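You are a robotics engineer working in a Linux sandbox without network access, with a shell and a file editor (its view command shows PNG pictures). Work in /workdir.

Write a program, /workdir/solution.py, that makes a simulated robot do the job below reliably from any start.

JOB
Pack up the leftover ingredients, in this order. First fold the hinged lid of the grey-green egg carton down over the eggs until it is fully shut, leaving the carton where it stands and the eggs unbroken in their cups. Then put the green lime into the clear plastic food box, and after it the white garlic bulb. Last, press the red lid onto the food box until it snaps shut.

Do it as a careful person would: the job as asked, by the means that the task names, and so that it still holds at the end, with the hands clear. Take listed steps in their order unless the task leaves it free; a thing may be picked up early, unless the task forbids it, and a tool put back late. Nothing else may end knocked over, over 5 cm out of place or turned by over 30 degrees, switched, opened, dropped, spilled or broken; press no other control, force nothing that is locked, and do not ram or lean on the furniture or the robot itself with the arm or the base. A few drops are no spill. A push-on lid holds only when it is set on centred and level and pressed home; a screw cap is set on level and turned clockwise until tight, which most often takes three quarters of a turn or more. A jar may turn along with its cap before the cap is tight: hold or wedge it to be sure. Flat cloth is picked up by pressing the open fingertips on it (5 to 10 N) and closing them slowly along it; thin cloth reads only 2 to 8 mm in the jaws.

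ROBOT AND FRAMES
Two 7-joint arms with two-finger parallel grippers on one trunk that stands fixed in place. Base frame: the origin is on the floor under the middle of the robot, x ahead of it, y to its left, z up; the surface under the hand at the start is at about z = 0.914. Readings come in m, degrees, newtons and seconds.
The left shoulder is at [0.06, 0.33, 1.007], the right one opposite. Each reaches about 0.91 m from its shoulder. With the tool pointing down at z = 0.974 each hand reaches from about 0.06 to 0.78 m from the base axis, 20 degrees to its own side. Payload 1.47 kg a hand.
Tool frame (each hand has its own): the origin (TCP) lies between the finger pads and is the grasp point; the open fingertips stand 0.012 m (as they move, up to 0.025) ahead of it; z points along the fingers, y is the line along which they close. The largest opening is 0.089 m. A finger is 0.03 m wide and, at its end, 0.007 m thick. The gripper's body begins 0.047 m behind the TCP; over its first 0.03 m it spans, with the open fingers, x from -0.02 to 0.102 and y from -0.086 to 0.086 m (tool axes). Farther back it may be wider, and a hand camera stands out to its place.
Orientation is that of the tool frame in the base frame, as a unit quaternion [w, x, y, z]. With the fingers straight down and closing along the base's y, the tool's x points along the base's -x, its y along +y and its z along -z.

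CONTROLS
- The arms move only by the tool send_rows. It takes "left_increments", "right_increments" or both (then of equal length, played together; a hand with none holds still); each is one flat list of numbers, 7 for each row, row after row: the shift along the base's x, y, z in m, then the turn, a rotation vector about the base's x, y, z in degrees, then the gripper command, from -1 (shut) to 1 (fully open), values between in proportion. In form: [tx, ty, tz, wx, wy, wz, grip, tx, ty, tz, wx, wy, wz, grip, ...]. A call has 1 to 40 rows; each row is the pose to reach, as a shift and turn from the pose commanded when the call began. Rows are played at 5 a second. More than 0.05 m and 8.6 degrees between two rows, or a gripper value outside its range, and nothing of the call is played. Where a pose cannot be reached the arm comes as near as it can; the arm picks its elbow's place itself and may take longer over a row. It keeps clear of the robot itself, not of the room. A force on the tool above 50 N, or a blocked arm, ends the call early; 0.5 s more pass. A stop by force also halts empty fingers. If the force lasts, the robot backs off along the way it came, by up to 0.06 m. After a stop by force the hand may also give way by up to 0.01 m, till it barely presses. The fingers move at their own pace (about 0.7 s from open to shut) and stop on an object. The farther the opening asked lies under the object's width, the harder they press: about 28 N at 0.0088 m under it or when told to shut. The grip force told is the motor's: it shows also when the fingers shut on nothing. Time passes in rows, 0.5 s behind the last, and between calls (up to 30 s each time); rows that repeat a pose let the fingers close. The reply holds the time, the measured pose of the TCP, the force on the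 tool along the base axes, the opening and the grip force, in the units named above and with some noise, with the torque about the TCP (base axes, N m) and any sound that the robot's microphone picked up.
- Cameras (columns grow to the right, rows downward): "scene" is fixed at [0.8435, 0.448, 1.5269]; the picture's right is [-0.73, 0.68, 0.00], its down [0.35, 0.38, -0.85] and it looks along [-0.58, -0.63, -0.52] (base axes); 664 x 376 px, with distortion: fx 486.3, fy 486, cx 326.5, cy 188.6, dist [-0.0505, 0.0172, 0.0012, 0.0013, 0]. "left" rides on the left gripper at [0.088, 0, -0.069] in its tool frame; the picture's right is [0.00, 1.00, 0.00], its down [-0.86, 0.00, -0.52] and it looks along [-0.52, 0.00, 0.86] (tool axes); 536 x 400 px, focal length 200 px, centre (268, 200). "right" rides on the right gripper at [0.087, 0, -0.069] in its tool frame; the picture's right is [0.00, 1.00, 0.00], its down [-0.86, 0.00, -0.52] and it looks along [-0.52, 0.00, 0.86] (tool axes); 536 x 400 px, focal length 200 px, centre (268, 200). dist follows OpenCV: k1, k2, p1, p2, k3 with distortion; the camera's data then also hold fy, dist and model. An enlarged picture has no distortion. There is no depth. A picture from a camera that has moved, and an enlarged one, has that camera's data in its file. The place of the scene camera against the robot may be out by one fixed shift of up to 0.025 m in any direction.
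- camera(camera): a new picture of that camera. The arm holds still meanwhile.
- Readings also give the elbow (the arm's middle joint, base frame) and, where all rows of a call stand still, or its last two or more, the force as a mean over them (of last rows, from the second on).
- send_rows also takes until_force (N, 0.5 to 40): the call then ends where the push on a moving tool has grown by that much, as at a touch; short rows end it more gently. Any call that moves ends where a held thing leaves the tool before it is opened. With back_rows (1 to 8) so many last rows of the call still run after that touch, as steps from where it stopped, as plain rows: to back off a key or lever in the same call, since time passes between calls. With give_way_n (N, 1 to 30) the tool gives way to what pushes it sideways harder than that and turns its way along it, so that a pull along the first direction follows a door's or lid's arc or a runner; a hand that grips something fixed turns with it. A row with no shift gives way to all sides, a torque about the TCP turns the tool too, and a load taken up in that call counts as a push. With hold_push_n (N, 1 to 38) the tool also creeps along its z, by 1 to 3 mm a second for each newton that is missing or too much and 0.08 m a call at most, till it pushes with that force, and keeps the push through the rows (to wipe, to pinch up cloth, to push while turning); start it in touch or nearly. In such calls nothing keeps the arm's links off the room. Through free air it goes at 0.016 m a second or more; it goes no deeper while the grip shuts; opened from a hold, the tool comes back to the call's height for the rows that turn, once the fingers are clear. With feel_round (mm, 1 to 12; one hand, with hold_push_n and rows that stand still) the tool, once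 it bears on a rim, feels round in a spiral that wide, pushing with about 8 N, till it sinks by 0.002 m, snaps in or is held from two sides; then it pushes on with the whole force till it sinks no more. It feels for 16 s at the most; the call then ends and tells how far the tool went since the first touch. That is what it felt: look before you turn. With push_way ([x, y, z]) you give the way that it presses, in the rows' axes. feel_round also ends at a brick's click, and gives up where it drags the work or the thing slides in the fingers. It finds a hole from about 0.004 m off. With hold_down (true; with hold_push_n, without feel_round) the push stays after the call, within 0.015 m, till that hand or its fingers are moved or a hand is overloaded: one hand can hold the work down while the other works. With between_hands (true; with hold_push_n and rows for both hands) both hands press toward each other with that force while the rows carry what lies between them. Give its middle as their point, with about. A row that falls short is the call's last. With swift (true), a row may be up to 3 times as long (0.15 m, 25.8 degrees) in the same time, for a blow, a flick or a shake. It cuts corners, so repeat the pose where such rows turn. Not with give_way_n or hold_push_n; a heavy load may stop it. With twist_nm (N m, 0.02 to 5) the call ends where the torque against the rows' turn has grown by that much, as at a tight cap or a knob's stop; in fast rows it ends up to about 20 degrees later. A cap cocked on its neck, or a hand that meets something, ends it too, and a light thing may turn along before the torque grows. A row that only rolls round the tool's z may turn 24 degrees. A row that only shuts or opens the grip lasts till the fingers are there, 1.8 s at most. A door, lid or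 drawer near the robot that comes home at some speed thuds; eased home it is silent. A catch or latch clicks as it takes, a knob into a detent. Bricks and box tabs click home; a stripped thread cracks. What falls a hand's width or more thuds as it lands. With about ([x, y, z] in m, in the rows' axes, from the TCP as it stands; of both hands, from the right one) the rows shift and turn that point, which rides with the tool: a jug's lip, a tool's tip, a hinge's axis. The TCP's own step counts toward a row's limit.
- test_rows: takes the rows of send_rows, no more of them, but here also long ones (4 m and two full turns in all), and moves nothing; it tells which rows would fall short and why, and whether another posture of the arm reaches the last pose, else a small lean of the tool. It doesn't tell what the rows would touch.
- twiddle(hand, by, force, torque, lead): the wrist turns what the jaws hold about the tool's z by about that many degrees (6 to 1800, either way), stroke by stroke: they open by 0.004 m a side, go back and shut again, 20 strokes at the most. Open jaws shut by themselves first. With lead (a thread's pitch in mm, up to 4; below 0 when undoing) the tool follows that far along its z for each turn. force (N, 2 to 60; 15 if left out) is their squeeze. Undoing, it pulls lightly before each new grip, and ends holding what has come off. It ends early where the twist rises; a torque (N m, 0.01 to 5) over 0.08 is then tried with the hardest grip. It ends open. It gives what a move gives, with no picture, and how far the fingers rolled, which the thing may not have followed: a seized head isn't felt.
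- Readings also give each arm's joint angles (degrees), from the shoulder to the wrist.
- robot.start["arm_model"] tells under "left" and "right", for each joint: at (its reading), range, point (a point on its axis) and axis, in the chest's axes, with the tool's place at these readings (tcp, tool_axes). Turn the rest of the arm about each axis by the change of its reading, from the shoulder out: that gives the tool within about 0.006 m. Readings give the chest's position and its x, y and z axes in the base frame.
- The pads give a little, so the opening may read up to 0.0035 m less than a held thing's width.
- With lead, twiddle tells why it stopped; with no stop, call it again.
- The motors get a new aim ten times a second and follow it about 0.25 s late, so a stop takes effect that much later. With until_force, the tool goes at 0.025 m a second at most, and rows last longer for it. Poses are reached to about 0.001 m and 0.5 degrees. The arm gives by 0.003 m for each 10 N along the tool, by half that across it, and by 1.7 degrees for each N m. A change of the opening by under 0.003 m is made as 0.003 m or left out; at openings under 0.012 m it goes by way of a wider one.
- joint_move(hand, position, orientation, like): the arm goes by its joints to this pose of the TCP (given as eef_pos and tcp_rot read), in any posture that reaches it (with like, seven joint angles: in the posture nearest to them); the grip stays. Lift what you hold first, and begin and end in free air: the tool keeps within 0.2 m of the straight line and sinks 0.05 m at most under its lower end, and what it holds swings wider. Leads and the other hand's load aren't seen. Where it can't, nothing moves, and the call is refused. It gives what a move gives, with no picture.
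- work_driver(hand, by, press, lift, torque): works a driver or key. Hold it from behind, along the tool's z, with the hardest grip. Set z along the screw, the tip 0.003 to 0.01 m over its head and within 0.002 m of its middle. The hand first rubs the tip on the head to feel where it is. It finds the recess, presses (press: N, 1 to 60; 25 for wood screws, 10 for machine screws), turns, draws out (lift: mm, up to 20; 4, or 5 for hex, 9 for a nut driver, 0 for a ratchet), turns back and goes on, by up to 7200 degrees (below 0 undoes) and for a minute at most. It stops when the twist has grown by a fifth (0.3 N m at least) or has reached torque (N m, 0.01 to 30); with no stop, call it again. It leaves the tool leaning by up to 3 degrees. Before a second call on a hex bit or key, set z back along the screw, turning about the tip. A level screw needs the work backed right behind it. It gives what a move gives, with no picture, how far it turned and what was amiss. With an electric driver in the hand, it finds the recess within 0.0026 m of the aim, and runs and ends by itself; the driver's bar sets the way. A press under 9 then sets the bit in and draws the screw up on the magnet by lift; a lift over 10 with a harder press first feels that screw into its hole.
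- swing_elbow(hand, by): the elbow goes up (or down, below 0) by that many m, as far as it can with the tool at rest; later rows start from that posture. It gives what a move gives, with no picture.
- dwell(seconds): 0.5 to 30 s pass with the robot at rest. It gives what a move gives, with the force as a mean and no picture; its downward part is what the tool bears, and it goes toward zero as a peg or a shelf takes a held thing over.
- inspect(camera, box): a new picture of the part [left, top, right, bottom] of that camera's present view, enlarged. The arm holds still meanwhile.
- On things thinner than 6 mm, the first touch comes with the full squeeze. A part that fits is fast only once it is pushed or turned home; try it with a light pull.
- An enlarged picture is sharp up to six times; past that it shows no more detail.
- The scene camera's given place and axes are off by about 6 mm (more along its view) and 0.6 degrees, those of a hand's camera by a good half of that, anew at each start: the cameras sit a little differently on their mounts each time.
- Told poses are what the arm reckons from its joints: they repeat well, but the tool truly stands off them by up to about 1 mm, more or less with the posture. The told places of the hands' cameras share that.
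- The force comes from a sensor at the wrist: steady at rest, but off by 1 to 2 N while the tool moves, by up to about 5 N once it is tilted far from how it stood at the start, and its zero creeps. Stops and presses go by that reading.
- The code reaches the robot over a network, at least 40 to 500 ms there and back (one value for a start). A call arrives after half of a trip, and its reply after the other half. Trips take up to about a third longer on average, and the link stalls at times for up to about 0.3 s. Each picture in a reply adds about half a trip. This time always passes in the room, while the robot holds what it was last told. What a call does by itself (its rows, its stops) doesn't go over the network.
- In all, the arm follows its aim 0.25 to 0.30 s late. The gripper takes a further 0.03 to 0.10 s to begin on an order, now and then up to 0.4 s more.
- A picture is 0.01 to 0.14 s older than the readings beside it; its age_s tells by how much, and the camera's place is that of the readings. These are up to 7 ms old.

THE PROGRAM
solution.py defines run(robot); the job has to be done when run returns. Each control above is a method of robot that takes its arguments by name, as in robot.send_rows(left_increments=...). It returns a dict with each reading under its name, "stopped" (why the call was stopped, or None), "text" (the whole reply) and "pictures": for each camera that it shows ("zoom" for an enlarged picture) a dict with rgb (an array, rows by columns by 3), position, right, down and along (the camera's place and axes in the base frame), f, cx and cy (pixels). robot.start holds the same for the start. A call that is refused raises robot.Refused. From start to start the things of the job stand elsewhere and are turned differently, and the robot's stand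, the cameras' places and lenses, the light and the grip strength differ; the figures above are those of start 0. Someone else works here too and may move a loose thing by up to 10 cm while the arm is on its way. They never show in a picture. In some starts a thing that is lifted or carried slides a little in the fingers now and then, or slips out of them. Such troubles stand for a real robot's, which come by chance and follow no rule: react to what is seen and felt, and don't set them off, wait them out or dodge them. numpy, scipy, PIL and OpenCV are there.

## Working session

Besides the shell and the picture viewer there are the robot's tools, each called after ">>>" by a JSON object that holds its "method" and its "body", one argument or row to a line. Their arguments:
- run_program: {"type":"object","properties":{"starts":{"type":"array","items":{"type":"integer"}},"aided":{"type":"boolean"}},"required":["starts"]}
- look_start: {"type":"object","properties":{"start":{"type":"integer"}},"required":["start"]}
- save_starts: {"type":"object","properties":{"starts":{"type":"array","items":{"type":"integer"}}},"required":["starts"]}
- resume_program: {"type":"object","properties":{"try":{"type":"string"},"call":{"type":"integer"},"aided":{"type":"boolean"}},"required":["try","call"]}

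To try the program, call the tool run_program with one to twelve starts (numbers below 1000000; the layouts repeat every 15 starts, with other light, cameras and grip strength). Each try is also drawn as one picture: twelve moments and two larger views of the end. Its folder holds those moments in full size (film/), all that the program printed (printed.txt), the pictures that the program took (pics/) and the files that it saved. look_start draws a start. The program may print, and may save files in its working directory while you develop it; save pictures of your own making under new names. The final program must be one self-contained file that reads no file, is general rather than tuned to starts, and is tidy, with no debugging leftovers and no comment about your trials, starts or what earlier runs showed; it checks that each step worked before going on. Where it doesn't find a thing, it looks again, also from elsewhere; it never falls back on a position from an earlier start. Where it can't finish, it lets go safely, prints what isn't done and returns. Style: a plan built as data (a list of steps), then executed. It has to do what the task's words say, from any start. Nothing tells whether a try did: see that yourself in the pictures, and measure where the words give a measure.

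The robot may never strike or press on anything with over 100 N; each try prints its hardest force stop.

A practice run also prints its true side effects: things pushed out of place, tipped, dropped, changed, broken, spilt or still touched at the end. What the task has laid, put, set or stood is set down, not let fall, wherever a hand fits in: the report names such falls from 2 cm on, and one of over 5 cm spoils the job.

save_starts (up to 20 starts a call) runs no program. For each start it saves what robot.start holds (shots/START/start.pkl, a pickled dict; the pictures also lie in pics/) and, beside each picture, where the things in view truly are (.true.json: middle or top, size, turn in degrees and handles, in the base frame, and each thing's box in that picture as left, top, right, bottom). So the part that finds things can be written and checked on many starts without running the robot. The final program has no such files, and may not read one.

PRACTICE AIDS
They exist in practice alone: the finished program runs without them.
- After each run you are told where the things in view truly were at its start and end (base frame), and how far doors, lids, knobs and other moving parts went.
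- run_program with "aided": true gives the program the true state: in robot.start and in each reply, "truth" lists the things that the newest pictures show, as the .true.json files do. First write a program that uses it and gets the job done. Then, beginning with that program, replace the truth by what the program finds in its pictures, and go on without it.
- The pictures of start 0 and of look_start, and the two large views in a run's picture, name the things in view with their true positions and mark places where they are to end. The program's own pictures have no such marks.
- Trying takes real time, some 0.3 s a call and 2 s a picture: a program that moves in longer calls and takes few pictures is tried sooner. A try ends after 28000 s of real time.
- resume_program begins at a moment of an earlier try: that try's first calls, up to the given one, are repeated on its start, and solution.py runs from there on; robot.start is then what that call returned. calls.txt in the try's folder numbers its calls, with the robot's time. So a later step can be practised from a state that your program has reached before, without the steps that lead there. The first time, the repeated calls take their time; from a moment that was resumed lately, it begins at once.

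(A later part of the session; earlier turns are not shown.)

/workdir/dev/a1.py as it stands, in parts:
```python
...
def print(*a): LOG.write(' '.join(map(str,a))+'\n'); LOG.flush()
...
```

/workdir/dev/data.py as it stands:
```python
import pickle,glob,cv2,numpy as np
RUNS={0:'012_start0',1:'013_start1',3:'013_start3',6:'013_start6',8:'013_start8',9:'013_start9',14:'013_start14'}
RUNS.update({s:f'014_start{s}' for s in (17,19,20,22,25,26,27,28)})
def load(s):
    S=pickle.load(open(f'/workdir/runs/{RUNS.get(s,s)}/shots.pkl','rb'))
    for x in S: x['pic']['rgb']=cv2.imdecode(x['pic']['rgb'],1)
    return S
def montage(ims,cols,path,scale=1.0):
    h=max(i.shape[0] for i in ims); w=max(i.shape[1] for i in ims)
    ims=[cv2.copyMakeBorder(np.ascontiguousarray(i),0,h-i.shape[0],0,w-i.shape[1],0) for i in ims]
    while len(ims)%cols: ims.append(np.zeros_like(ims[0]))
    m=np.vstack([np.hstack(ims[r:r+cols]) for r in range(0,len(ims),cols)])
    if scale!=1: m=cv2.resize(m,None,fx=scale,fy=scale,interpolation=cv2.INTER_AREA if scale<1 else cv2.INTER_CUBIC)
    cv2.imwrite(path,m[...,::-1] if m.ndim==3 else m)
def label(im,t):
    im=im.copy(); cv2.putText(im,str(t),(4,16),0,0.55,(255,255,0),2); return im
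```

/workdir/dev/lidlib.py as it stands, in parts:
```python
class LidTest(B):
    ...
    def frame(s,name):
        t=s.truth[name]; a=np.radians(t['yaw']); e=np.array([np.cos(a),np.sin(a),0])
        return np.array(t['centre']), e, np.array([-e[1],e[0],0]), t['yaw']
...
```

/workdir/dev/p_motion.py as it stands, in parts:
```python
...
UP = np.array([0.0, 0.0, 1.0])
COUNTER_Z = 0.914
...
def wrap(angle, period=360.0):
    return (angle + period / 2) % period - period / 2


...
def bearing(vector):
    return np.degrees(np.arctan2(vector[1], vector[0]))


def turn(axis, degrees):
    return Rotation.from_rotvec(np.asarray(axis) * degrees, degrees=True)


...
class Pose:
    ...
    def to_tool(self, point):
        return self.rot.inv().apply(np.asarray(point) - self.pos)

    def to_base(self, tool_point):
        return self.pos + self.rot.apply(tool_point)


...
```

View /workdir/dev/v.png

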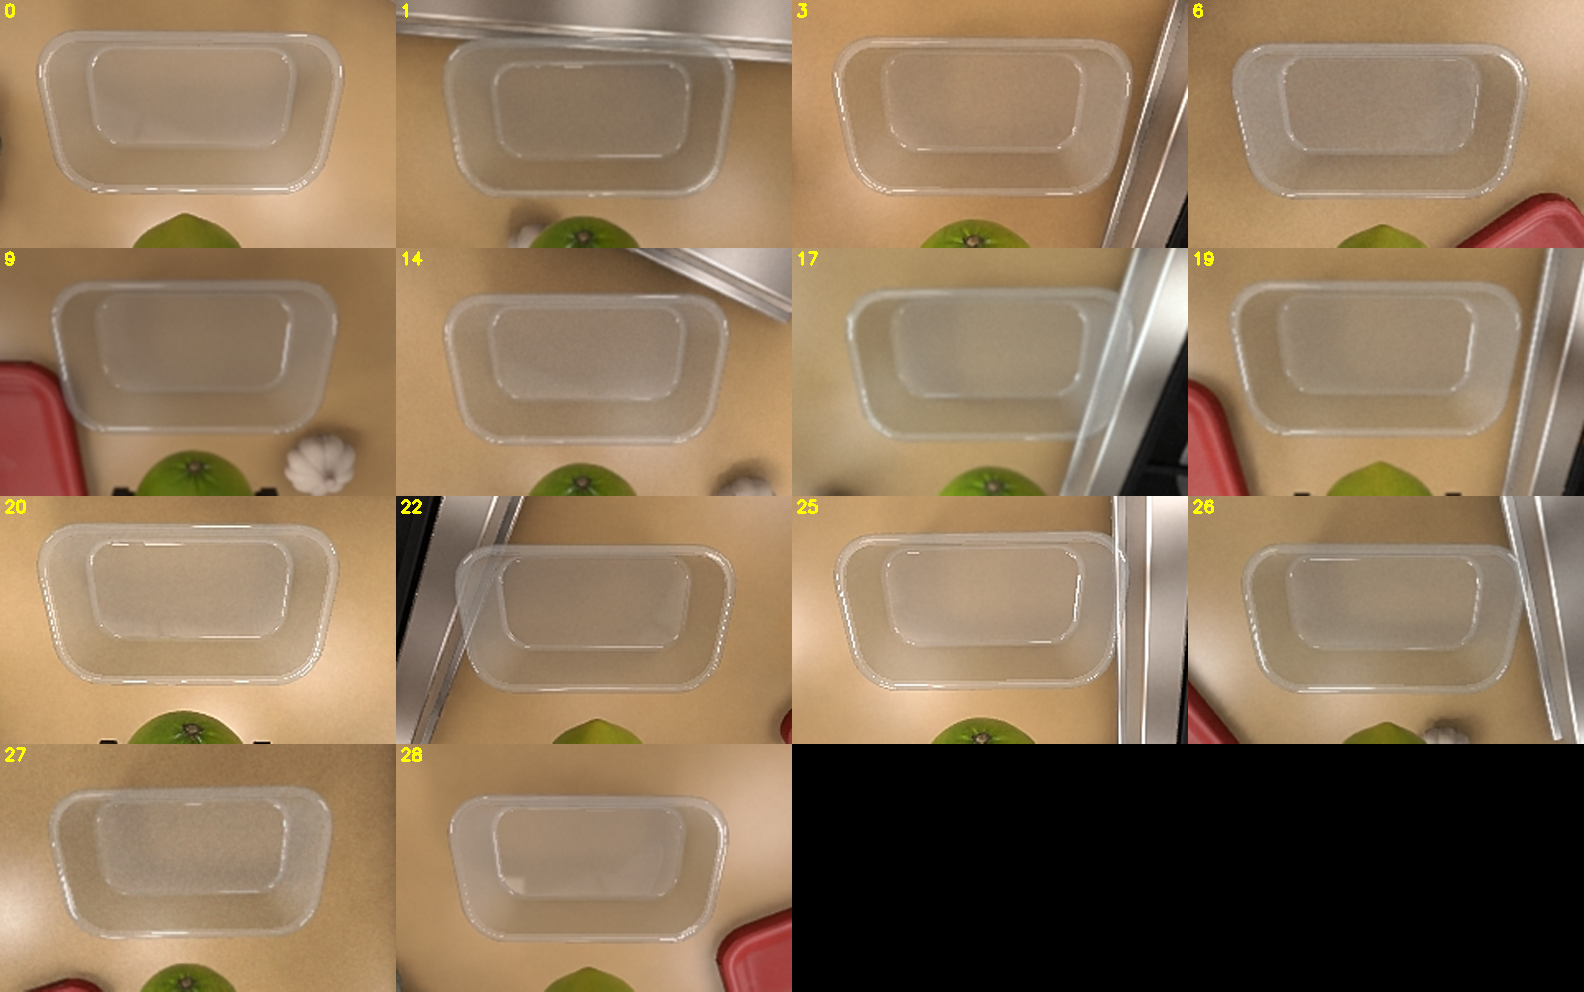

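```bash
cd /workdir/dev
cat > p_vision.py <<'EOF'


# ---------------------------------------------------------------- things and their outlines

class Shape:
    """A solid as a stack of level rounded rectangles, with stations spread round its outline.

    A ring is (height, half length, half width, corner radius, shift across). The origin lies in
    the middle of the solid's foot and x runs along its length.
    """

    def __init__(self, rings, period, stations=48):
        self.period = period
        z, length, width, radius, shift = np.array(rings, float).T[:, :, None]
        self.height, self.length, self.width = z.max(), length.max(), width.max()
        widest = np.argmax(width)
        arc, side, end = np.pi / 2 * radius[widest, 0], *(2 * (half - radius)[widest, 0] for half in (length, width))
        way = np.cumsum([0] + [arc, side + 1e-9, arc, end + 1e-9] * 2)
        angle, along, across = (np.interp((np.arange(stations) + 0.5) / stations * way[-1], way, values) for values in (
            np.radians([0, 90, 90, 180, 180, 270, 270, 360, 360]),
            [1, 1, -1, -1, -1, -1, 1, 1, 1], [1, 1, 1, 1, -1, -1, -1, -1, 1]))
        self.normals = np.c_[np.cos(angle), np.sin(angle), np.zeros(stations)]
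        self.points = np.stack([along * (length - radius) + radius * np.cos(angle),
                                across * (width - radius) + radius * np.sin(angle) + shift,
                                z + 0 * angle], axis=-1)
        self.support = np.sum(self.points * self.normals, axis=-1)

    def outline(self, eye):
        """At each station, the point of the ring that stands out most from `eye` (own frame, one or many)."""
        eye = np.asarray(eye)[..., None, :]
        stands_out = (self.support - eye @ self.normals.T) / (eye[..., 2:] - self.points[..., 2])
        return self.points[np.argmax(stands_out, axis=-2), np.arange(len(self.normals))]


def ball(length, width, height, period):
    rise = np.radians(np.arange(-40, 80, 20))
    return Shape([(height / 2 * (1 + np.sin(a)), length * np.cos(a), width * np.cos(a), width * np.cos(a), 0)
                  for a in rise], period, stations=36)


@dataclass(eq=False)
class Thing:
    name: str
    shape: Shape
    tint: tuple
    purity: float = np.inf


LIME = Thing("lime", ball(0.0285, 0.0235, 0.046, 180), (-0.33, 0.83), 0.4)
GARLIC = Thing("garlic bulb", ball(0.027, 0.027, 0.042, 1), (-0.11, -0.24))
BOX = Thing("food box", Shape([(0.002, 0.066, 0.031, 0.015, 0), (0.059, 0.081, 0.045, 0.024, 0)], 180, 72), (-0.08, -0.18))
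LID = Thing("lid", Shape([(0.001, 0.085, 0.049, 0.028, 0), (0.012, 0.085, 0.049, 0.028, 0)], 180, 72), (0.70, -0.29), 0.6)


def standing(x, y, yaw, z=COUNTER_Z):
    return Pose(np.array([x, y, z]), turn(UP, yaw))


def yaw_of(pose):
    return bearing(pose.rot.apply([1, 0, 0]))


def nudged(pose, change):
    """The pose shifted (m) and turned (rad) along its own axes."""
    return Pose(pose.to_base(change[:3]), pose.rot * Rotation.from_rotvec(change[3:]))


# ---------------------------------------------------------------- pictures

class View:
    """A picture of a hand camera. Colours are taken as log ratios, relative to the counter's own."""

    def __init__(self, picture, mount):
        self.told = Pose(np.array(picture["position"]),
                         Rotation.from_matrix(np.array([picture["right"], picture["down"], picture["along"]]).T))
        self.camera = nudged(self.told, mount)
        self.focal, self.centre = picture["f"], np.array([picture["cx"], picture["cy"]])
        logs = np.log(cv2.GaussianBlur(picture["rgb"].astype(np.float32), (0, 0), 0.7) + 8)
        colour = logs[..., :2] - logs[..., 1:]
        tan = (np.abs(colour - (0.25, 0.45)) < (0.17, 0.22)).all(axis=-1) & (logs[..., 1] > np.percentile(logs[..., 1], 50))
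        self.colour = colour - np.median(colour[tan] if tan.any() else colour.reshape(-1, 2), axis=0)
        self.brightness = logs[..., 1]

    def likeness(self, thing):
        """Per pixel: 0 for the counter's colour, 1 for the thing's."""
        tint = np.array(thing.tint, np.float32) / np.dot(thing.tint, thing.tint)
        share, stray = self.colour @ tint, self.colour @ (tint[1], -tint[0])
        return (np.clip(share, 0, 1.2) * np.clip(2 - np.abs(stray) / thing.purity, 0, 1)).astype(np.float32)

    def pixels(self, points):
        local = (points - self.camera.pos) @ self.camera.rot.as_matrix()
        return self.centre + self.focal * local[..., :2] / np.maximum(local[..., 2:], 1e-3)

    def rays(self, pixels):
        """Directions in the camera's frame."""
        return np.c_[(pixels - self.centre) / self.focal, np.ones(len(pixels))]

    def read(self, image, points):
        """The image where a 2-D array of base-frame points shows in it; NaN outside the picture."""
        where = self.pixels(points).astype(np.float32) - 0.5
        return cv2.remap(image, where, None, cv2.INTER_LINEAR, borderValue=np.nan)


@dataclass
class Edges:
    """Where a view shows a shape's outline: a ray, a model point and a normal for each station found."""
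    rays: np.ndarray
    points: np.ndarray
    normals: np.ndarray
    drops: np.ndarray

    def misfit(self, camera, pose):
        """How far each edge lies outside the outline of the shape at that pose."""
        eye, rays = pose.to_tool(camera.pos), (pose.rot.inv() * camera.rot).apply(self.rays)
        hits = eye + rays * ((self.points[:, 2] - eye[2]) / rays[:, 2])[:, None]
        return np.sum((hits - self.points) * self.normals, axis=1)


def trace(view, likeness, shape, pose, reach):
    """Find the sharpest drop in likeness within `reach` of each station of the outline."""
    points = shape.outline(pose.to_tool(view.camera.pos))
    start, outward = pose.to_base(points), pose.rot.apply(shape.normals)
    step = 0.5 * np.mean(view.camera.to_tool(start)[:, 2]) / view.focal
    half = int(np.ceil(reach / step)) + 2
    offsets = step * np.arange(-half - 3, half + 4)
    profiles = np.nan_to_num(view.read(likeness, start[:, None] + offsets[:, None] * outward[:, None]), nan=9.0)
    drops = np.where(profiles.max(axis=1, keepdims=True) < 9, profiles[:, :-6] - profiles[:, 6:], 0)
    best = 1 + np.argmax(drops[:, 1:-1], axis=1)
    before, peak, after = (drops[np.arange(len(best)), best + k] for k in (-1, 0, 1))
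    found = (peak > 0.25) & (peak >= before) & (peak > after)
    offset = step * (best - half + 0.5 * (after - before) / np.maximum(2 * peak - before - after, 1e-6))
    pixels = view.pixels(start + offset[:, None] * outward)
    return Edges(view.rays(pixels[found]), points[found], shape.normals[found], peak[found])


LEVEL, FREE = [0, 1, 5], [0, 1, 2, 3, 4, 5]


def settle(view, thing, pose, free=LEVEL, reaches=(0.012, 0.006, 0.003), likeness=None):
    """Fit the thing's outline to the picture. Returns the pose and the share of the outline that fits."""
    likeness = view.likeness(thing) if likeness is None else likeness
    tolerance = 0.001 + np.linalg.norm(pose.pos - view.camera.pos) / view.focal
    for reach in reaches:
        edges, start = trace(view, likeness, thing.shape, pose, reach), pose
        if len(edges.rays) < 8:
            return pose, 0.0

        def moved(values):
            change = np.zeros(6)
            change[free] = values
            return nudged(start, change * (1, 1, 1, 20, 20, 20))

        pose = moved(least_squares(lambda values: np.r_[edges.misfit(view.camera, moved(values)), 0.05 * values],
                                   np.zeros(len(free)), loss="cauchy", f_scale=reach / 4, gtol=None, ftol=1e-3,
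                                   xtol=1e-3, max_nfev=12, x_scale=0.01).x)
    fits = np.abs(edges.misfit(view.camera, pose)) < tolerance
    return pose, np.sum(np.minimum(edges.drops[fits] / 0.5, 1)) / len(thing.shape.normals)


def search(view, thing, middle, span, z=COUNTER_Z):
    """The best fit of the thing standing at height z within `span` (x, y) of `middle`, and its share."""
    likeness, shape, grid = view.likeness(thing), thing.shape, 0.008
    spots = np.stack(np.meshgrid(*(np.arange(m - s, m + s + 1e-6, grid) for m, s in zip(middle, span)), [z]), -1).reshape(-1, 3)
    spots = spots[view.read(cv2.blur(likeness, (9, 9)), spots[:, None] + shape.height / 2 * UP)[:, 0] > 0.3]
    candidates = []
    for yaw in np.arange(0, shape.period, 10 if shape.length > 0.05 else 45) if len(spots) else []:
        axes = turn(UP, yaw).as_matrix()
        points = spots[:, None] + shape.outline((view.camera.pos - spots) @ axes)[:, ::2] @ axes.T
        outward = 0.7 * grid * shape.normals[::2] @ axes.T
        drop = np.nan_to_num(view.read(likeness, points - outward) - view.read(likeness, points + outward))
        scores = np.clip(drop, -0.3, 0.7).mean(axis=1)
        candidates += [(scores[i], *spots[i, :2], yaw) for i in np.argsort(-scores)[:30]]
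    tried = []
    for _, x, y, yaw in sorted(candidates, reverse=True):
        if len(tried) < 4 and all(np.hypot(x - other.pos[0], y - other.pos[1]) > 0.02 for other in tried):
            tried.append(standing(x, y, yaw, z))
    return max((settle(view, thing, pose, likeness=likeness) for pose in tried), key=lambda fit: fit[1], default=(None, 0.0))
EOF
cat > vis.py <<'EOF'
from data import *
exec(open('/workdir/dev/p_motion.py').read()+open('/workdir/dev/p_vision.py').read())
TH={'lime':LIME,'garlic bulb':GARLIC,'food box':BOX,'lid':LID}
def tpose(x,name):
    t=x['truth'][name]; return standing(*t['centre'][:2],t['yaw'],t['foot_top_z'][0])
def draw(view,rgb,thing,pose,col=(0,255,255),k=1,off=(0,0)):
    P=view.pixels(pose.to_base(thing.shape.outline(pose.to_tool(view.camera.pos))))
    for p in P: cv2.circle(rgb,tuple((((p-off)*k-0.5)*16).round().astype(int)),16,col,-1,cv2.LINE_AA,4)
def crop(view,rgb,thing,pose,k=3,half=(65,50)):
    c=view.pixels(pose.pos+UP*thing.shape.height/2).round().astype(int)
    im=cv2.copyMakeBorder(rgb,300,300,300,300,0)[c[1]+300-half[1]:c[1]+300+half[1],c[0]+300-half[0]:c[0]+300+half[0]]
    im=cv2.resize(im,None,fx=k,fy=k,interpolation=cv2.INTER_CUBIC); draw(view,im,thing,pose,k=k,off=c-half); return im
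EOF
cat > t1.py <<'EOF'
from vis import *
import time
for s in RUNS:
    S=load(s); x=[x for x in S if x['tag']=='survey']; out=f'{s:2d}'; t0=time.time()
    for n,th in TH.items():
        for xx in x:
            v=View(xx['pic'],np.zeros(6)); p,sc=search(v,th,(0.5,-0.2),(0.33,0.42))
            T=[y for y in S if n in y['truth']][0]
            e=np.linalg.norm(p.pos[:2]-tpose(T,n).pos[:2])*1e3 if p else 999
            out+=' %s %.2f %3.0f'%(n[:3],sc,e)
        out+=' |'
    print(out,'%.1fs'%(time.time()-t0))
EOF
python3 t1.py
```

```text
 0 lim 0.92   3 lim 0.81   3 | gar 0.91   6 gar 0.97   2 | foo 0.74   1 foo 0.47 431 | lid 1.00   4 lid 0.29  51 | 0.9s
 1 lim 1.00   9 lim 1.00   3 | gar 1.00   5 gar 0.47 572 | foo 0.58 317 foo 0.44 546 | lid 1.00   4 lid 0.47   5 | 0.9s
 3 lim 1.00   8 lim 1.00   2 | gar 0.85   9 gar 1.00   3 | foo 0.71   5 foo 0.46 484 | lid 1.00   4 lid 0.29  49 | 1.0s
 6 lim 1.00   2 lim 1.00   3 | gar 0.67   3 gar 0.72   2 | foo 0.94   1 foo 1.00   1 | lid 1.00   1 lid 0.82   2 | 1.0s
 8 lim 1.00  10 lim 0.00 999 | gar 1.00  12 gar 1.00   9 | foo 1.00  11 foo 0.46 442 | lid 1.00  10 lid 0.00 999 | 0.8s
 9 lim 0.84  16 lim 0.99  11 | gar 1.00  12 gar 0.97   7 | foo 1.00   7 foo 0.44 305 | lid 0.66   9 lid 0.63   9 | 1.0s
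14 lim 1.00   9 lim 0.97   8 | gar 0.71   6 gar 1.00   7 | foo 0.64 426 foo 0.79   7 | lid 1.00   7 lid 0.98   7 | 0.9s
17 lim 1.00   3 lim 0.00 999 | gar 1.00   7 gar 0.97   4 | foo 0.65   6 foo 0.47 454 | lid 1.00   5 lid 0.26  47 | 0.9s
19 lim 0.69  15 lim 1.00   9 | gar 0.91  12 gar 1.00   9 | foo 0.81  11 foo 0.46 456 | lid 1.00   9 lid 0.43   9 | 0.8s
20 lim 1.00   8 lim 1.00   6 | gar 1.00   9 gar 1.00   8 | foo 0.67   7 foo 0.47 441 | lid 1.00   8 lid 0.24  48 | 0.9s
22 lim 1.00   8 lim 0.89   5 | gar 0.97  10 gar 1.00   2 | foo 0.56   5 foo 0.47 457 | lid 0.92   5 lid 0.84   4 | 1.0s
25 lim 1.00   2 lim 1.00   4 | gar 0.94   6 gar 0.94   8 | foo 0.71   5 foo 0.46 466 | lid 0.85   5 lid 0.21  54 | 0.9s
26 lim 0.67   6 lim 0.69   2 | gar 1.00   3 gar 1.00   2 | foo 0.75   3 foo 0.47 398 | lid 1.00   3 lid 0.70   2 | 0.9s
27 lim 1.00   6 lim 0.92   5 | gar 0.89  12 gar 1.00   9 | foo 1.00   6 foo 0.47 467 | lid 0.92   3 lid 0.98   4 | 1.0s
28 lim 0.81   2 lim 0.86   4 | gar 0.57 657 gar 1.00   5 | foo 1.00   4 foo 0.64   5 | lid 1.00   4 lid 0.98   5 | 1.0s
```

```bash
cd /workdir/dev && cat > t2.py <<'EOF'
from vis import *
ims=[]
for s,k in [(1,0),(14,0),(22,0),(0,1),(28,0),(28,1),(6,0),(17,0),(8,0)]:
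    S=load(s); x=[x for x in S if x['tag']=='survey'][k]
    v=View(x['pic'],np.zeros(6)); im=x['pic']['rgb'].copy()
    for th,c in ((BOX,(0,255,255)),(GARLIC,(255,0,255))):
        p,sc=search(v,th,(0.5,-0.2),(0.33,0.42)); draw(v,im,th,p,c)
    ims.append(label(im,s))
montage(ims,3,'v.png')
EOF
python3 t2.py
```

```text
(no output)
```

View /workdir/dev/v.png

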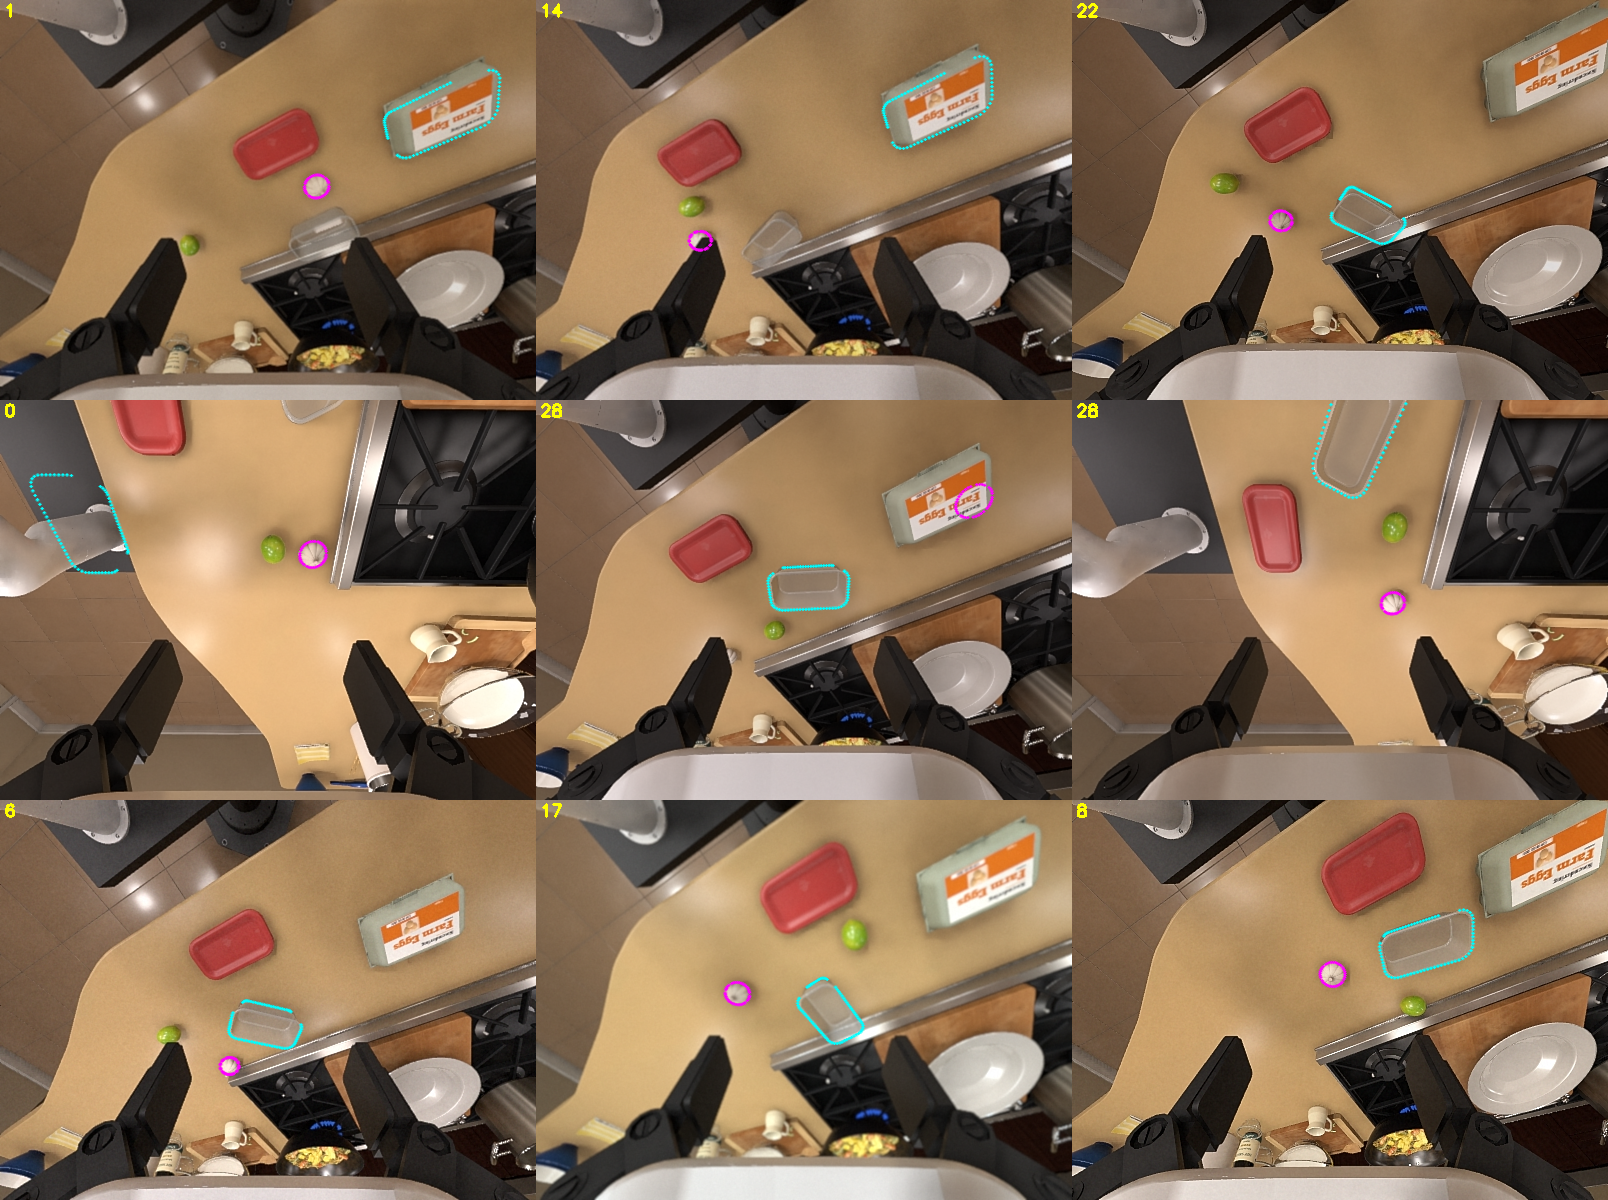

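```bash
cd /workdir/dev && cat >> p_vision.py <<'EOF'


def calibrate(views, thing, poses):
    """How the camera truly sits on its mount, from views all round one thing; `poses` are its fits in them."""
    traces = [trace(view, view.likeness(thing), thing.shape, pose, 0.002) for view, pose in zip(views, poses)]
    spread = np.array([0.004, 0.004, 0.004, 0.007, 0.007, 0.007])

    def misfits(values):
        pose = nudged(poses[0], [values[6], values[7], 0, 0, 0, values[8]])
        gaps = [edges.misfit(nudged(view.told, values[:6]), pose) for view, edges in zip(views, traces)]
        return np.concatenate(gaps + [0.0005 * values[:6] / spread])

    result = least_squares(misfits, np.zeros(9), loss="soft_l1", f_scale=0.0005, x_scale=0.005)
    return result.x[:6], np.median(np.abs(result.fun))
EOF
cat > t3.py <<'EOF'
from vis import *
from scipy.optimize import minimize
D={s:[x for x in load(s) if x['tag']=='lid'] for s in RUNS}
data=[]
for s,X in D.items():
    V=[View(x['pic'],np.zeros(6)) for x in X]; P=[settle(v,LID,tpose(x,'lid'))[0] for v,x in zip(V,X)]
    data.append((s,X,V,P))
def mk(q): return Shape([(0.002,q[0],q[1],q[2],0),(q[3],q[4],q[5],q[6],0)],180,72)
# offline joint fit: edges fixed as rays + station index
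E=[]
for s,X,V,P in data:
    m,r=calibrate(V,LID,P); print(s,(m*1e3).round(1),round(r*1e3,2),end=' ')
    V2=[View(x['pic'],m) for x in X]
    print([ ((settle(v,LID,tpose(x,'lid'))[0].pos-tpose(x,'lid').pos)[:2]*1e3).round(1).tolist() for v,x in zip(V2,X)][0], round(yaw_of(settle(V2[0],LID,tpose(X[0],'lid'))[0]),2))
    for v,x in zip(V2,X):
        p=settle(v,LID,tpose(x,'lid'))[0]; e=trace(v,v.likeness(LID),LID.shape,p,0.002)
        eye=p.to_tool(v.camera.pos); slope=np.sum((e.points-eye)*e.normals,1)/eye[2]
        E.append(np.c_[e.points,e.normals[:,:2],slope,e.misfit(v.camera,p)])
E=np.vstack(E)
for nm,sel in (('side',np.abs(E[:,4])>0.99),('end',np.abs(E[:,3])>0.99),('corner',(np.abs(E[:,3])>0.5)&(np.abs(E[:,4])>0.5))):
    print(nm,[ (round(a,1),round(float(np.median(E[sel&(np.abs(E[:,5]-a)<0.05),6]))*1e3,2)) for a in np.arange(-0.3,0.9,0.1) if (sel&(np.abs(E[:,5]-a)<0.05)).sum()>10])
EOF
python3 t3.py | sed 's/np.float64//g'
```

```text
0 [  5.5  -2.5   7.9  -9.3 -11.2  -4.6] 0.32 [1.0, -0.6] -90.15
1 [ 0.9 -0.5  4.6  0.4  7.4 -2.4] 0.32 [-1.0, 0.1] -89.71
3 [  3.   -1.6   6.7  -7.2   4.6 -17.8] 0.33 [0.0, -1.7] -89.59
6 [ 0.1 -3.8  2.5 -6.3  0.1 -2. ] 0.31 [-0.6, -0.5] -89.69
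8 [ 5.8 -0.1  4.4 -6.2  7.  -0.1] 0.31 [0.8, -2.0] -90.0
9 [  2.6   5.1   1.1  -1.8 -13.5   0.9] 0.52 [-1.4, 2.0] -89.99
14 [ 1.6 -0.3 -1.6  1.9  8.1  1.4] 0.27 [-0.1, -1.4] -90.03
17 [-2.2 -0.3 -0.8 -6.8 -0.  -4.9] 0.32 [-0.1, 1.0] -89.95
19 [ 0.4  1.7  1.1 -8.7  8.9 -1.2] 0.3 [-1.9, -0.0] -89.99
20 [ 3.4  3.   6.2 -1.5 -1.5 -1.5] 0.33 [-0.6, 0.2] -90.45
22 [ -2.1  -2.7  -5.6 -10.3  -4.   -0.1] 0.25 [-0.6, -0.1] -90.24
25 [ 0.5  0.3  2.8 -2.9  6.7 -2.2] 0.25 [0.2, -0.3] -89.34
26 [ 0.2 -2.9 -2.6 -2.4 -2.6 -0.6] 0.26 [0.0, 0.9] -90.1
27 [ 1.9 -1.7 -4.  -9.4  0.3  0.6] 0.29 [-0.8, 0.8] -89.32
28 [-1.2 -3.  -5.6 -5.7 12.8 -2.8] 0.26 [0.8, -1.1] -89.44
side [((0.0), 0.24), ((0.1), 0.29), ((0.2), 0.06), ((0.3), 0.1), ((0.4), 0.25), ((0.5), 0.26), ((0.6), 0.24)]
end [((0.0), 0.04), ((0.1), 0.12), ((0.2), 0.28), ((0.3), 0.45), ((0.4), 0.47), ((0.5), 0.15), ((0.6), 0.24), ((0.7), 0.43)]
corner [((0.0), -1.0), ((0.1), -0.64), ((0.2), -0.53), ((0.3), -0.53), ((0.4), -0.52), ((0.5), -0.51), ((0.6), -0.51), ((0.7), -0.35), ((0.8), 0.3)]
```

```bash
cd /workdir/dev && cat > t4.py <<'EOF'
from vis import *
from scipy.sparse import lil_matrix
def sdf(h,L,W,r):
    q=np.abs(h[:,:2])-[L-r,W-r]; return np.linalg.norm(np.maximum(q,0),axis=1)+np.minimum(q.max(1),0)-r
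def res(rays,cam,pose,rings):
    eye=pose.to_tool(cam.pos); d=(pose.rot.inv()*cam.rot).apply(rays)
    return np.min([sdf(eye+d*((z-eye[2])/d[:,2])[:,None],L,W,r) for z,L,W,r in rings],0)
obs=[]; runs=list(RUNS)
for i,s in enumerate(runs):
    for x in load(s):
        n={'lid':'lid','lid before':'lid','box with lime':'food box','box with garlic bulb':'food box','box full':'food box'}.get(x['tag'])
        if not n: continue
        v=View(x['pic'],np.zeros(6)); th=TH[n]; p=settle(v,th,tpose(x,n))[0]; e=trace(v,v.likeness(th),th.shape,p,0.002)
        obs.append((i,n,e.rays,v.told,tpose(x,n)))
N=len(runs)
q0=np.array([0.085,0.049,0.03,0.012,0.085,0.049,0.03, 0.059,0.081,0.045,0.024])
def rings(q,n): return [(0.002,*q[:3]),tuple(q[3:7])] if n=='lid' else [tuple(q[7:11])]
def f(u):
    q=u[:11]; M=u[11:11+6*N].reshape(N,6); P=u[11+6*N:].reshape(-1,3)
    r=[res(rays,nudged(told,M[i]),nudged(p,[P[k,0],P[k,1],0,0,0,P[k,2]]),rings(q,n)) for k,(i,n,rays,told,p) in enumerate(obs)]
    return np.concatenate(r+[(M/[.004,.004,.004,.007,.007,.007]).ravel()*0.0003,(P/[0.0005,0.0005,0.006]).ravel()*0.0006])
u0=np.r_[q0,np.zeros(6*N+3*len(obs))]; r0=f(u0); J=lil_matrix((len(r0),len(u0)),dtype=int); a=0
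for k,(i,n,rays,*_) in enumerate(obs):
    b=a+len(rays); J[a:b,:11]=1; J[a:b,11+6*i:17+6*i]=1; J[a:b,11+6*N+3*k:14+6*N+3*k]=1; a=b
for j in range(len(u0)-11): J[a+j,11+j]=1
R=least_squares(f,u0,jac_sparsity=J,loss='soft_l1',f_scale=0.0004,x_scale=0.005,max_nfev=60,diff_step=None)
print((R.x[:11]*1e3).round(2),np.median(np.abs(R.fun[:a]))*1e3)
M=R.x[11:11+6*N].reshape(N,6); print((M.mean(0)*1e3).round(1),(M.std(0)*1e3).round(1))
pickle.dump(dict(zip(runs,M)),open('mounts.pkl','wb'))
EOF
time python3 t4.py
```

```text
[82.99 48.76 31.75 11.59 84.47 48.7  29.94 55.67 80.99 45.06 25.68] 0.15178492579732972
[ 1.8 -1.2  3.4 -4.7 -0.5 -0.9] [ 2.2  2.1  4.4 10.   4.5  6.3]
real	0m9.709s
user	0m9.534s
sys	0m0.250s
```

```bash
cd /workdir/dev && python3 - <<'EOF'
s=open('p_vision.py').read()
s=s.replace("Shape([(0.002, 0.066, 0.031, 0.015, 0), (0.059, 0.081, 0.045, 0.024, 0)], 180, 72)","Shape([(0.002, 0.066, 0.031, 0.015, 0), (0.056, 0.081, 0.045, 0.026, 0)], 180, 72)")
s=s.replace("Shape([(0.001, 0.085, 0.049, 0.028, 0), (0.012, 0.085, 0.049, 0.028, 0)], 180, 72)","Shape([(0.002, 0.083, 0.0487, 0.032, 0), (0.012, 0.0845, 0.0487, 0.030, 0)], 180, 72)")
open('p_vision.py','w').write(s)
EOF
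cat > t5.py <<'EOF'
from vis import *
import collections
A=collections.defaultdict(list); MM={}
for s in RUNS:
    S=load(s); X=[x for x in S if x['tag']=='lid']
    V=[View(x['pic'],np.zeros(6)) for x in X]; P=[settle(v,LID,tpose(x,'lid'))[0] for v,x in zip(V,X)]
    m,r=calibrate(V,LID,P); MM[s]=m
    for x in S:
        n={'lid before':'lid','lid near':'lid','box with lime':'food box','box with garlic bulb':'food box','box full':'food box','box with lid':'food box','lime':'lime','lime near':'lime','garlic bulb':'garlic bulb','garlic bulb near':'garlic bulb'}.get(x['tag'])
        if not n: continue
        v=View(x['pic'],m); t=tpose(x,n); p,sc=search(v,TH[n],t.pos[:2]+0.013,(0.12,0.12))
        e=Rotation.from_quat(x['quat']).inv().apply(p.pos-t.pos)*1e3
        A[x['tag']].append([s,e[0],e[1],wrap(yaw_of(p)-yaw_of(t),180) if n[0]!='g' else 0,sc])
pickle.dump(MM,open('mounts.pkl','wb'))
np.set_printoptions(precision=2,suppress=True,linewidth=200)
for k,a in A.items():
    a=np.array(a); print('%-22s'%k,'mean',a[:,1:].mean(0),'sd',a[:,1:].std(0),'max',np.abs(a[:,1:4]).max(0),'minscore',a[:,4].min().round(2),int(a[a[:,4].argmin(),0]))
EOF
time python3 t5.py
```

```text
lime                   mean [ 0.26  0.1  -6.18  0.74] sd [ 1.81  1.13 11.83  0.09] max [ 6.12  2.59 26.01] minscore 0.64 9
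lime near              mean [ 2.43 -0.09 -1.18  0.7 ] sd [ 2.71  1.53 11.6   0.14] max [ 7.47  3.18 27.44] minscore 0.54 14
box with lime          mean [ 0.01 -0.21  0.46  0.88] sd [0.8  1.09 1.1  0.1 ] max [1.25 2.28 4.12] minscore 0.65 1
garlic bulb            mean [1.29 0.01 0.   0.89] sd [0.88 0.89 0.   0.05] max [2.8  1.46 0.  ] minscore 0.77 28
garlic bulb near       mean [3.92 0.24 0.   0.66] sd [1.09 1.27 0.   0.11] max [5.64 3.32 0.  ] minscore 0.53 25
box with garlic bulb   mean [ 0.09 -0.31  0.41  0.88] sd [0.8  0.97 1.05 0.1 ] max [1.5  2.17 3.91] minscore 0.64 1
box full               mean [ 0.04 -0.15  0.48  0.88] sd [0.93 1.13 1.08 0.1 ] max [1.52 2.36 4.01] minscore 0.65 1
lid before             mean [ 0.04 -0.48  0.23  0.97] sd [0.77 0.75 1.06 0.03] max [1.41 1.89 3.84] minscore 0.9 0
lid near               mean [ 0.29 -0.16  0.3   0.85] sd [1.14 1.05 1.06 0.03] max [2.68 2.21 3.95] minscore 0.78 3
box with lid           mean [-0.04  0.9   0.31  0.83] sd [1.75 3.92 1.33 0.11] max [ 5.01 13.27  4.11] minscore 0.57 1
real	0m12.585s
user	0m12.490s
sys	0m0.133s
```

```bash
cd /workdir/dev && cat > t6.py <<'EOF'
from vis import *
MM=pickle.load(open('mounts.pkl','rb')); ims=[]
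for s in [0,1,3,6,8,9,14,25]:
    S=load(s); print(s,(MM[s]*1e3).round(1))
    for tag,n in (('lime','lime'),('lime near','lime'),('garlic bulb','garlic bulb'),('garlic bulb near','garlic bulb'),('box full','garlic bulb')):
        x=[x for x in S if x['tag']==tag]
        if not x: ims.append(np.zeros((10,10,3),np.uint8)); continue
        x=x[0]; v=View(x['pic'],MM[s]); t=tpose(x,n); p,sc=settle(v,TH[n],t)
        im=crop(v,x['pic']['rgb'],TH[n],t,2,(75,55)); ims.append(label(im,'%d %.2f'%(s,sc)))
montage(ims,5,'v.png')
S=load(9); ims=[]
for x in [x for x in S if x['tag']=='lid']:
    v=View(x['pic'],np.zeros(6)); im=x['pic']['rgb'].copy(); p,sc=settle(v,LID,tpose(x,'lid')); draw(v,im,LID,p); print(sc,p.pos,yaw_of(p),x['truth']['lid']); ims.append(im)
montage(ims,3,'v2.png')
EOF
python3 t6.py
```

```text
0 [ 3.9 -1.4 10.3 -1.9 -5.  -2.6]
1 [ 1.9 -0.2  6.6  3.4  2.4 -0.8]
3 [  1.   -2.9   7.6  -8.4  28.3 -72.4]
6 [ 0.2 -3.9  4.2 -5.3 -1.   1.3]
8 [ 5.9  0.3  6.4 -2.8  6.6 -0.9]
9 [ 2.2  4.   1.1 -5.3 -9.3 -7. ]
14 [ 2.1 -0.4  0.4  3.6  5.9  2.3]
25 [ 0.2  0.1  4.6 -1.9  8.3 -3.7]
0.875 [ 0.23398731 -0.14288046  0.914     ] -89.83783156358335 {'name': 'lid', 'centre': [0.239, -0.15, 0.922], 'size': [0.17, 0.098, 0.017], 'yaw': -90.0, 'tilt': 0, 'foot_top_z': [0.914, 0.931]}
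0.82701296 [ 0.24122343 -0.14541494  0.914     ] -90.26408184937166 {'name': 'lid', 'centre': [0.239, -0.15, 0.922], 'size': [0.17, 0.098, 0.017], 'yaw': -90.0, 'tilt': 0, 'foot_top_z': [0.914, 0.931]}
0.9403733 [ 0.24125287 -0.15229519  0.914     ] -89.93135883931937 {'name': 'lid', 'centre': [0.239, -0.15, 0.922], 'size': [0.17, 0.098, 0.017], 'yaw': -90.0, 'tilt': 0, 'foot_top_z': [0.914, 0.931]}
```

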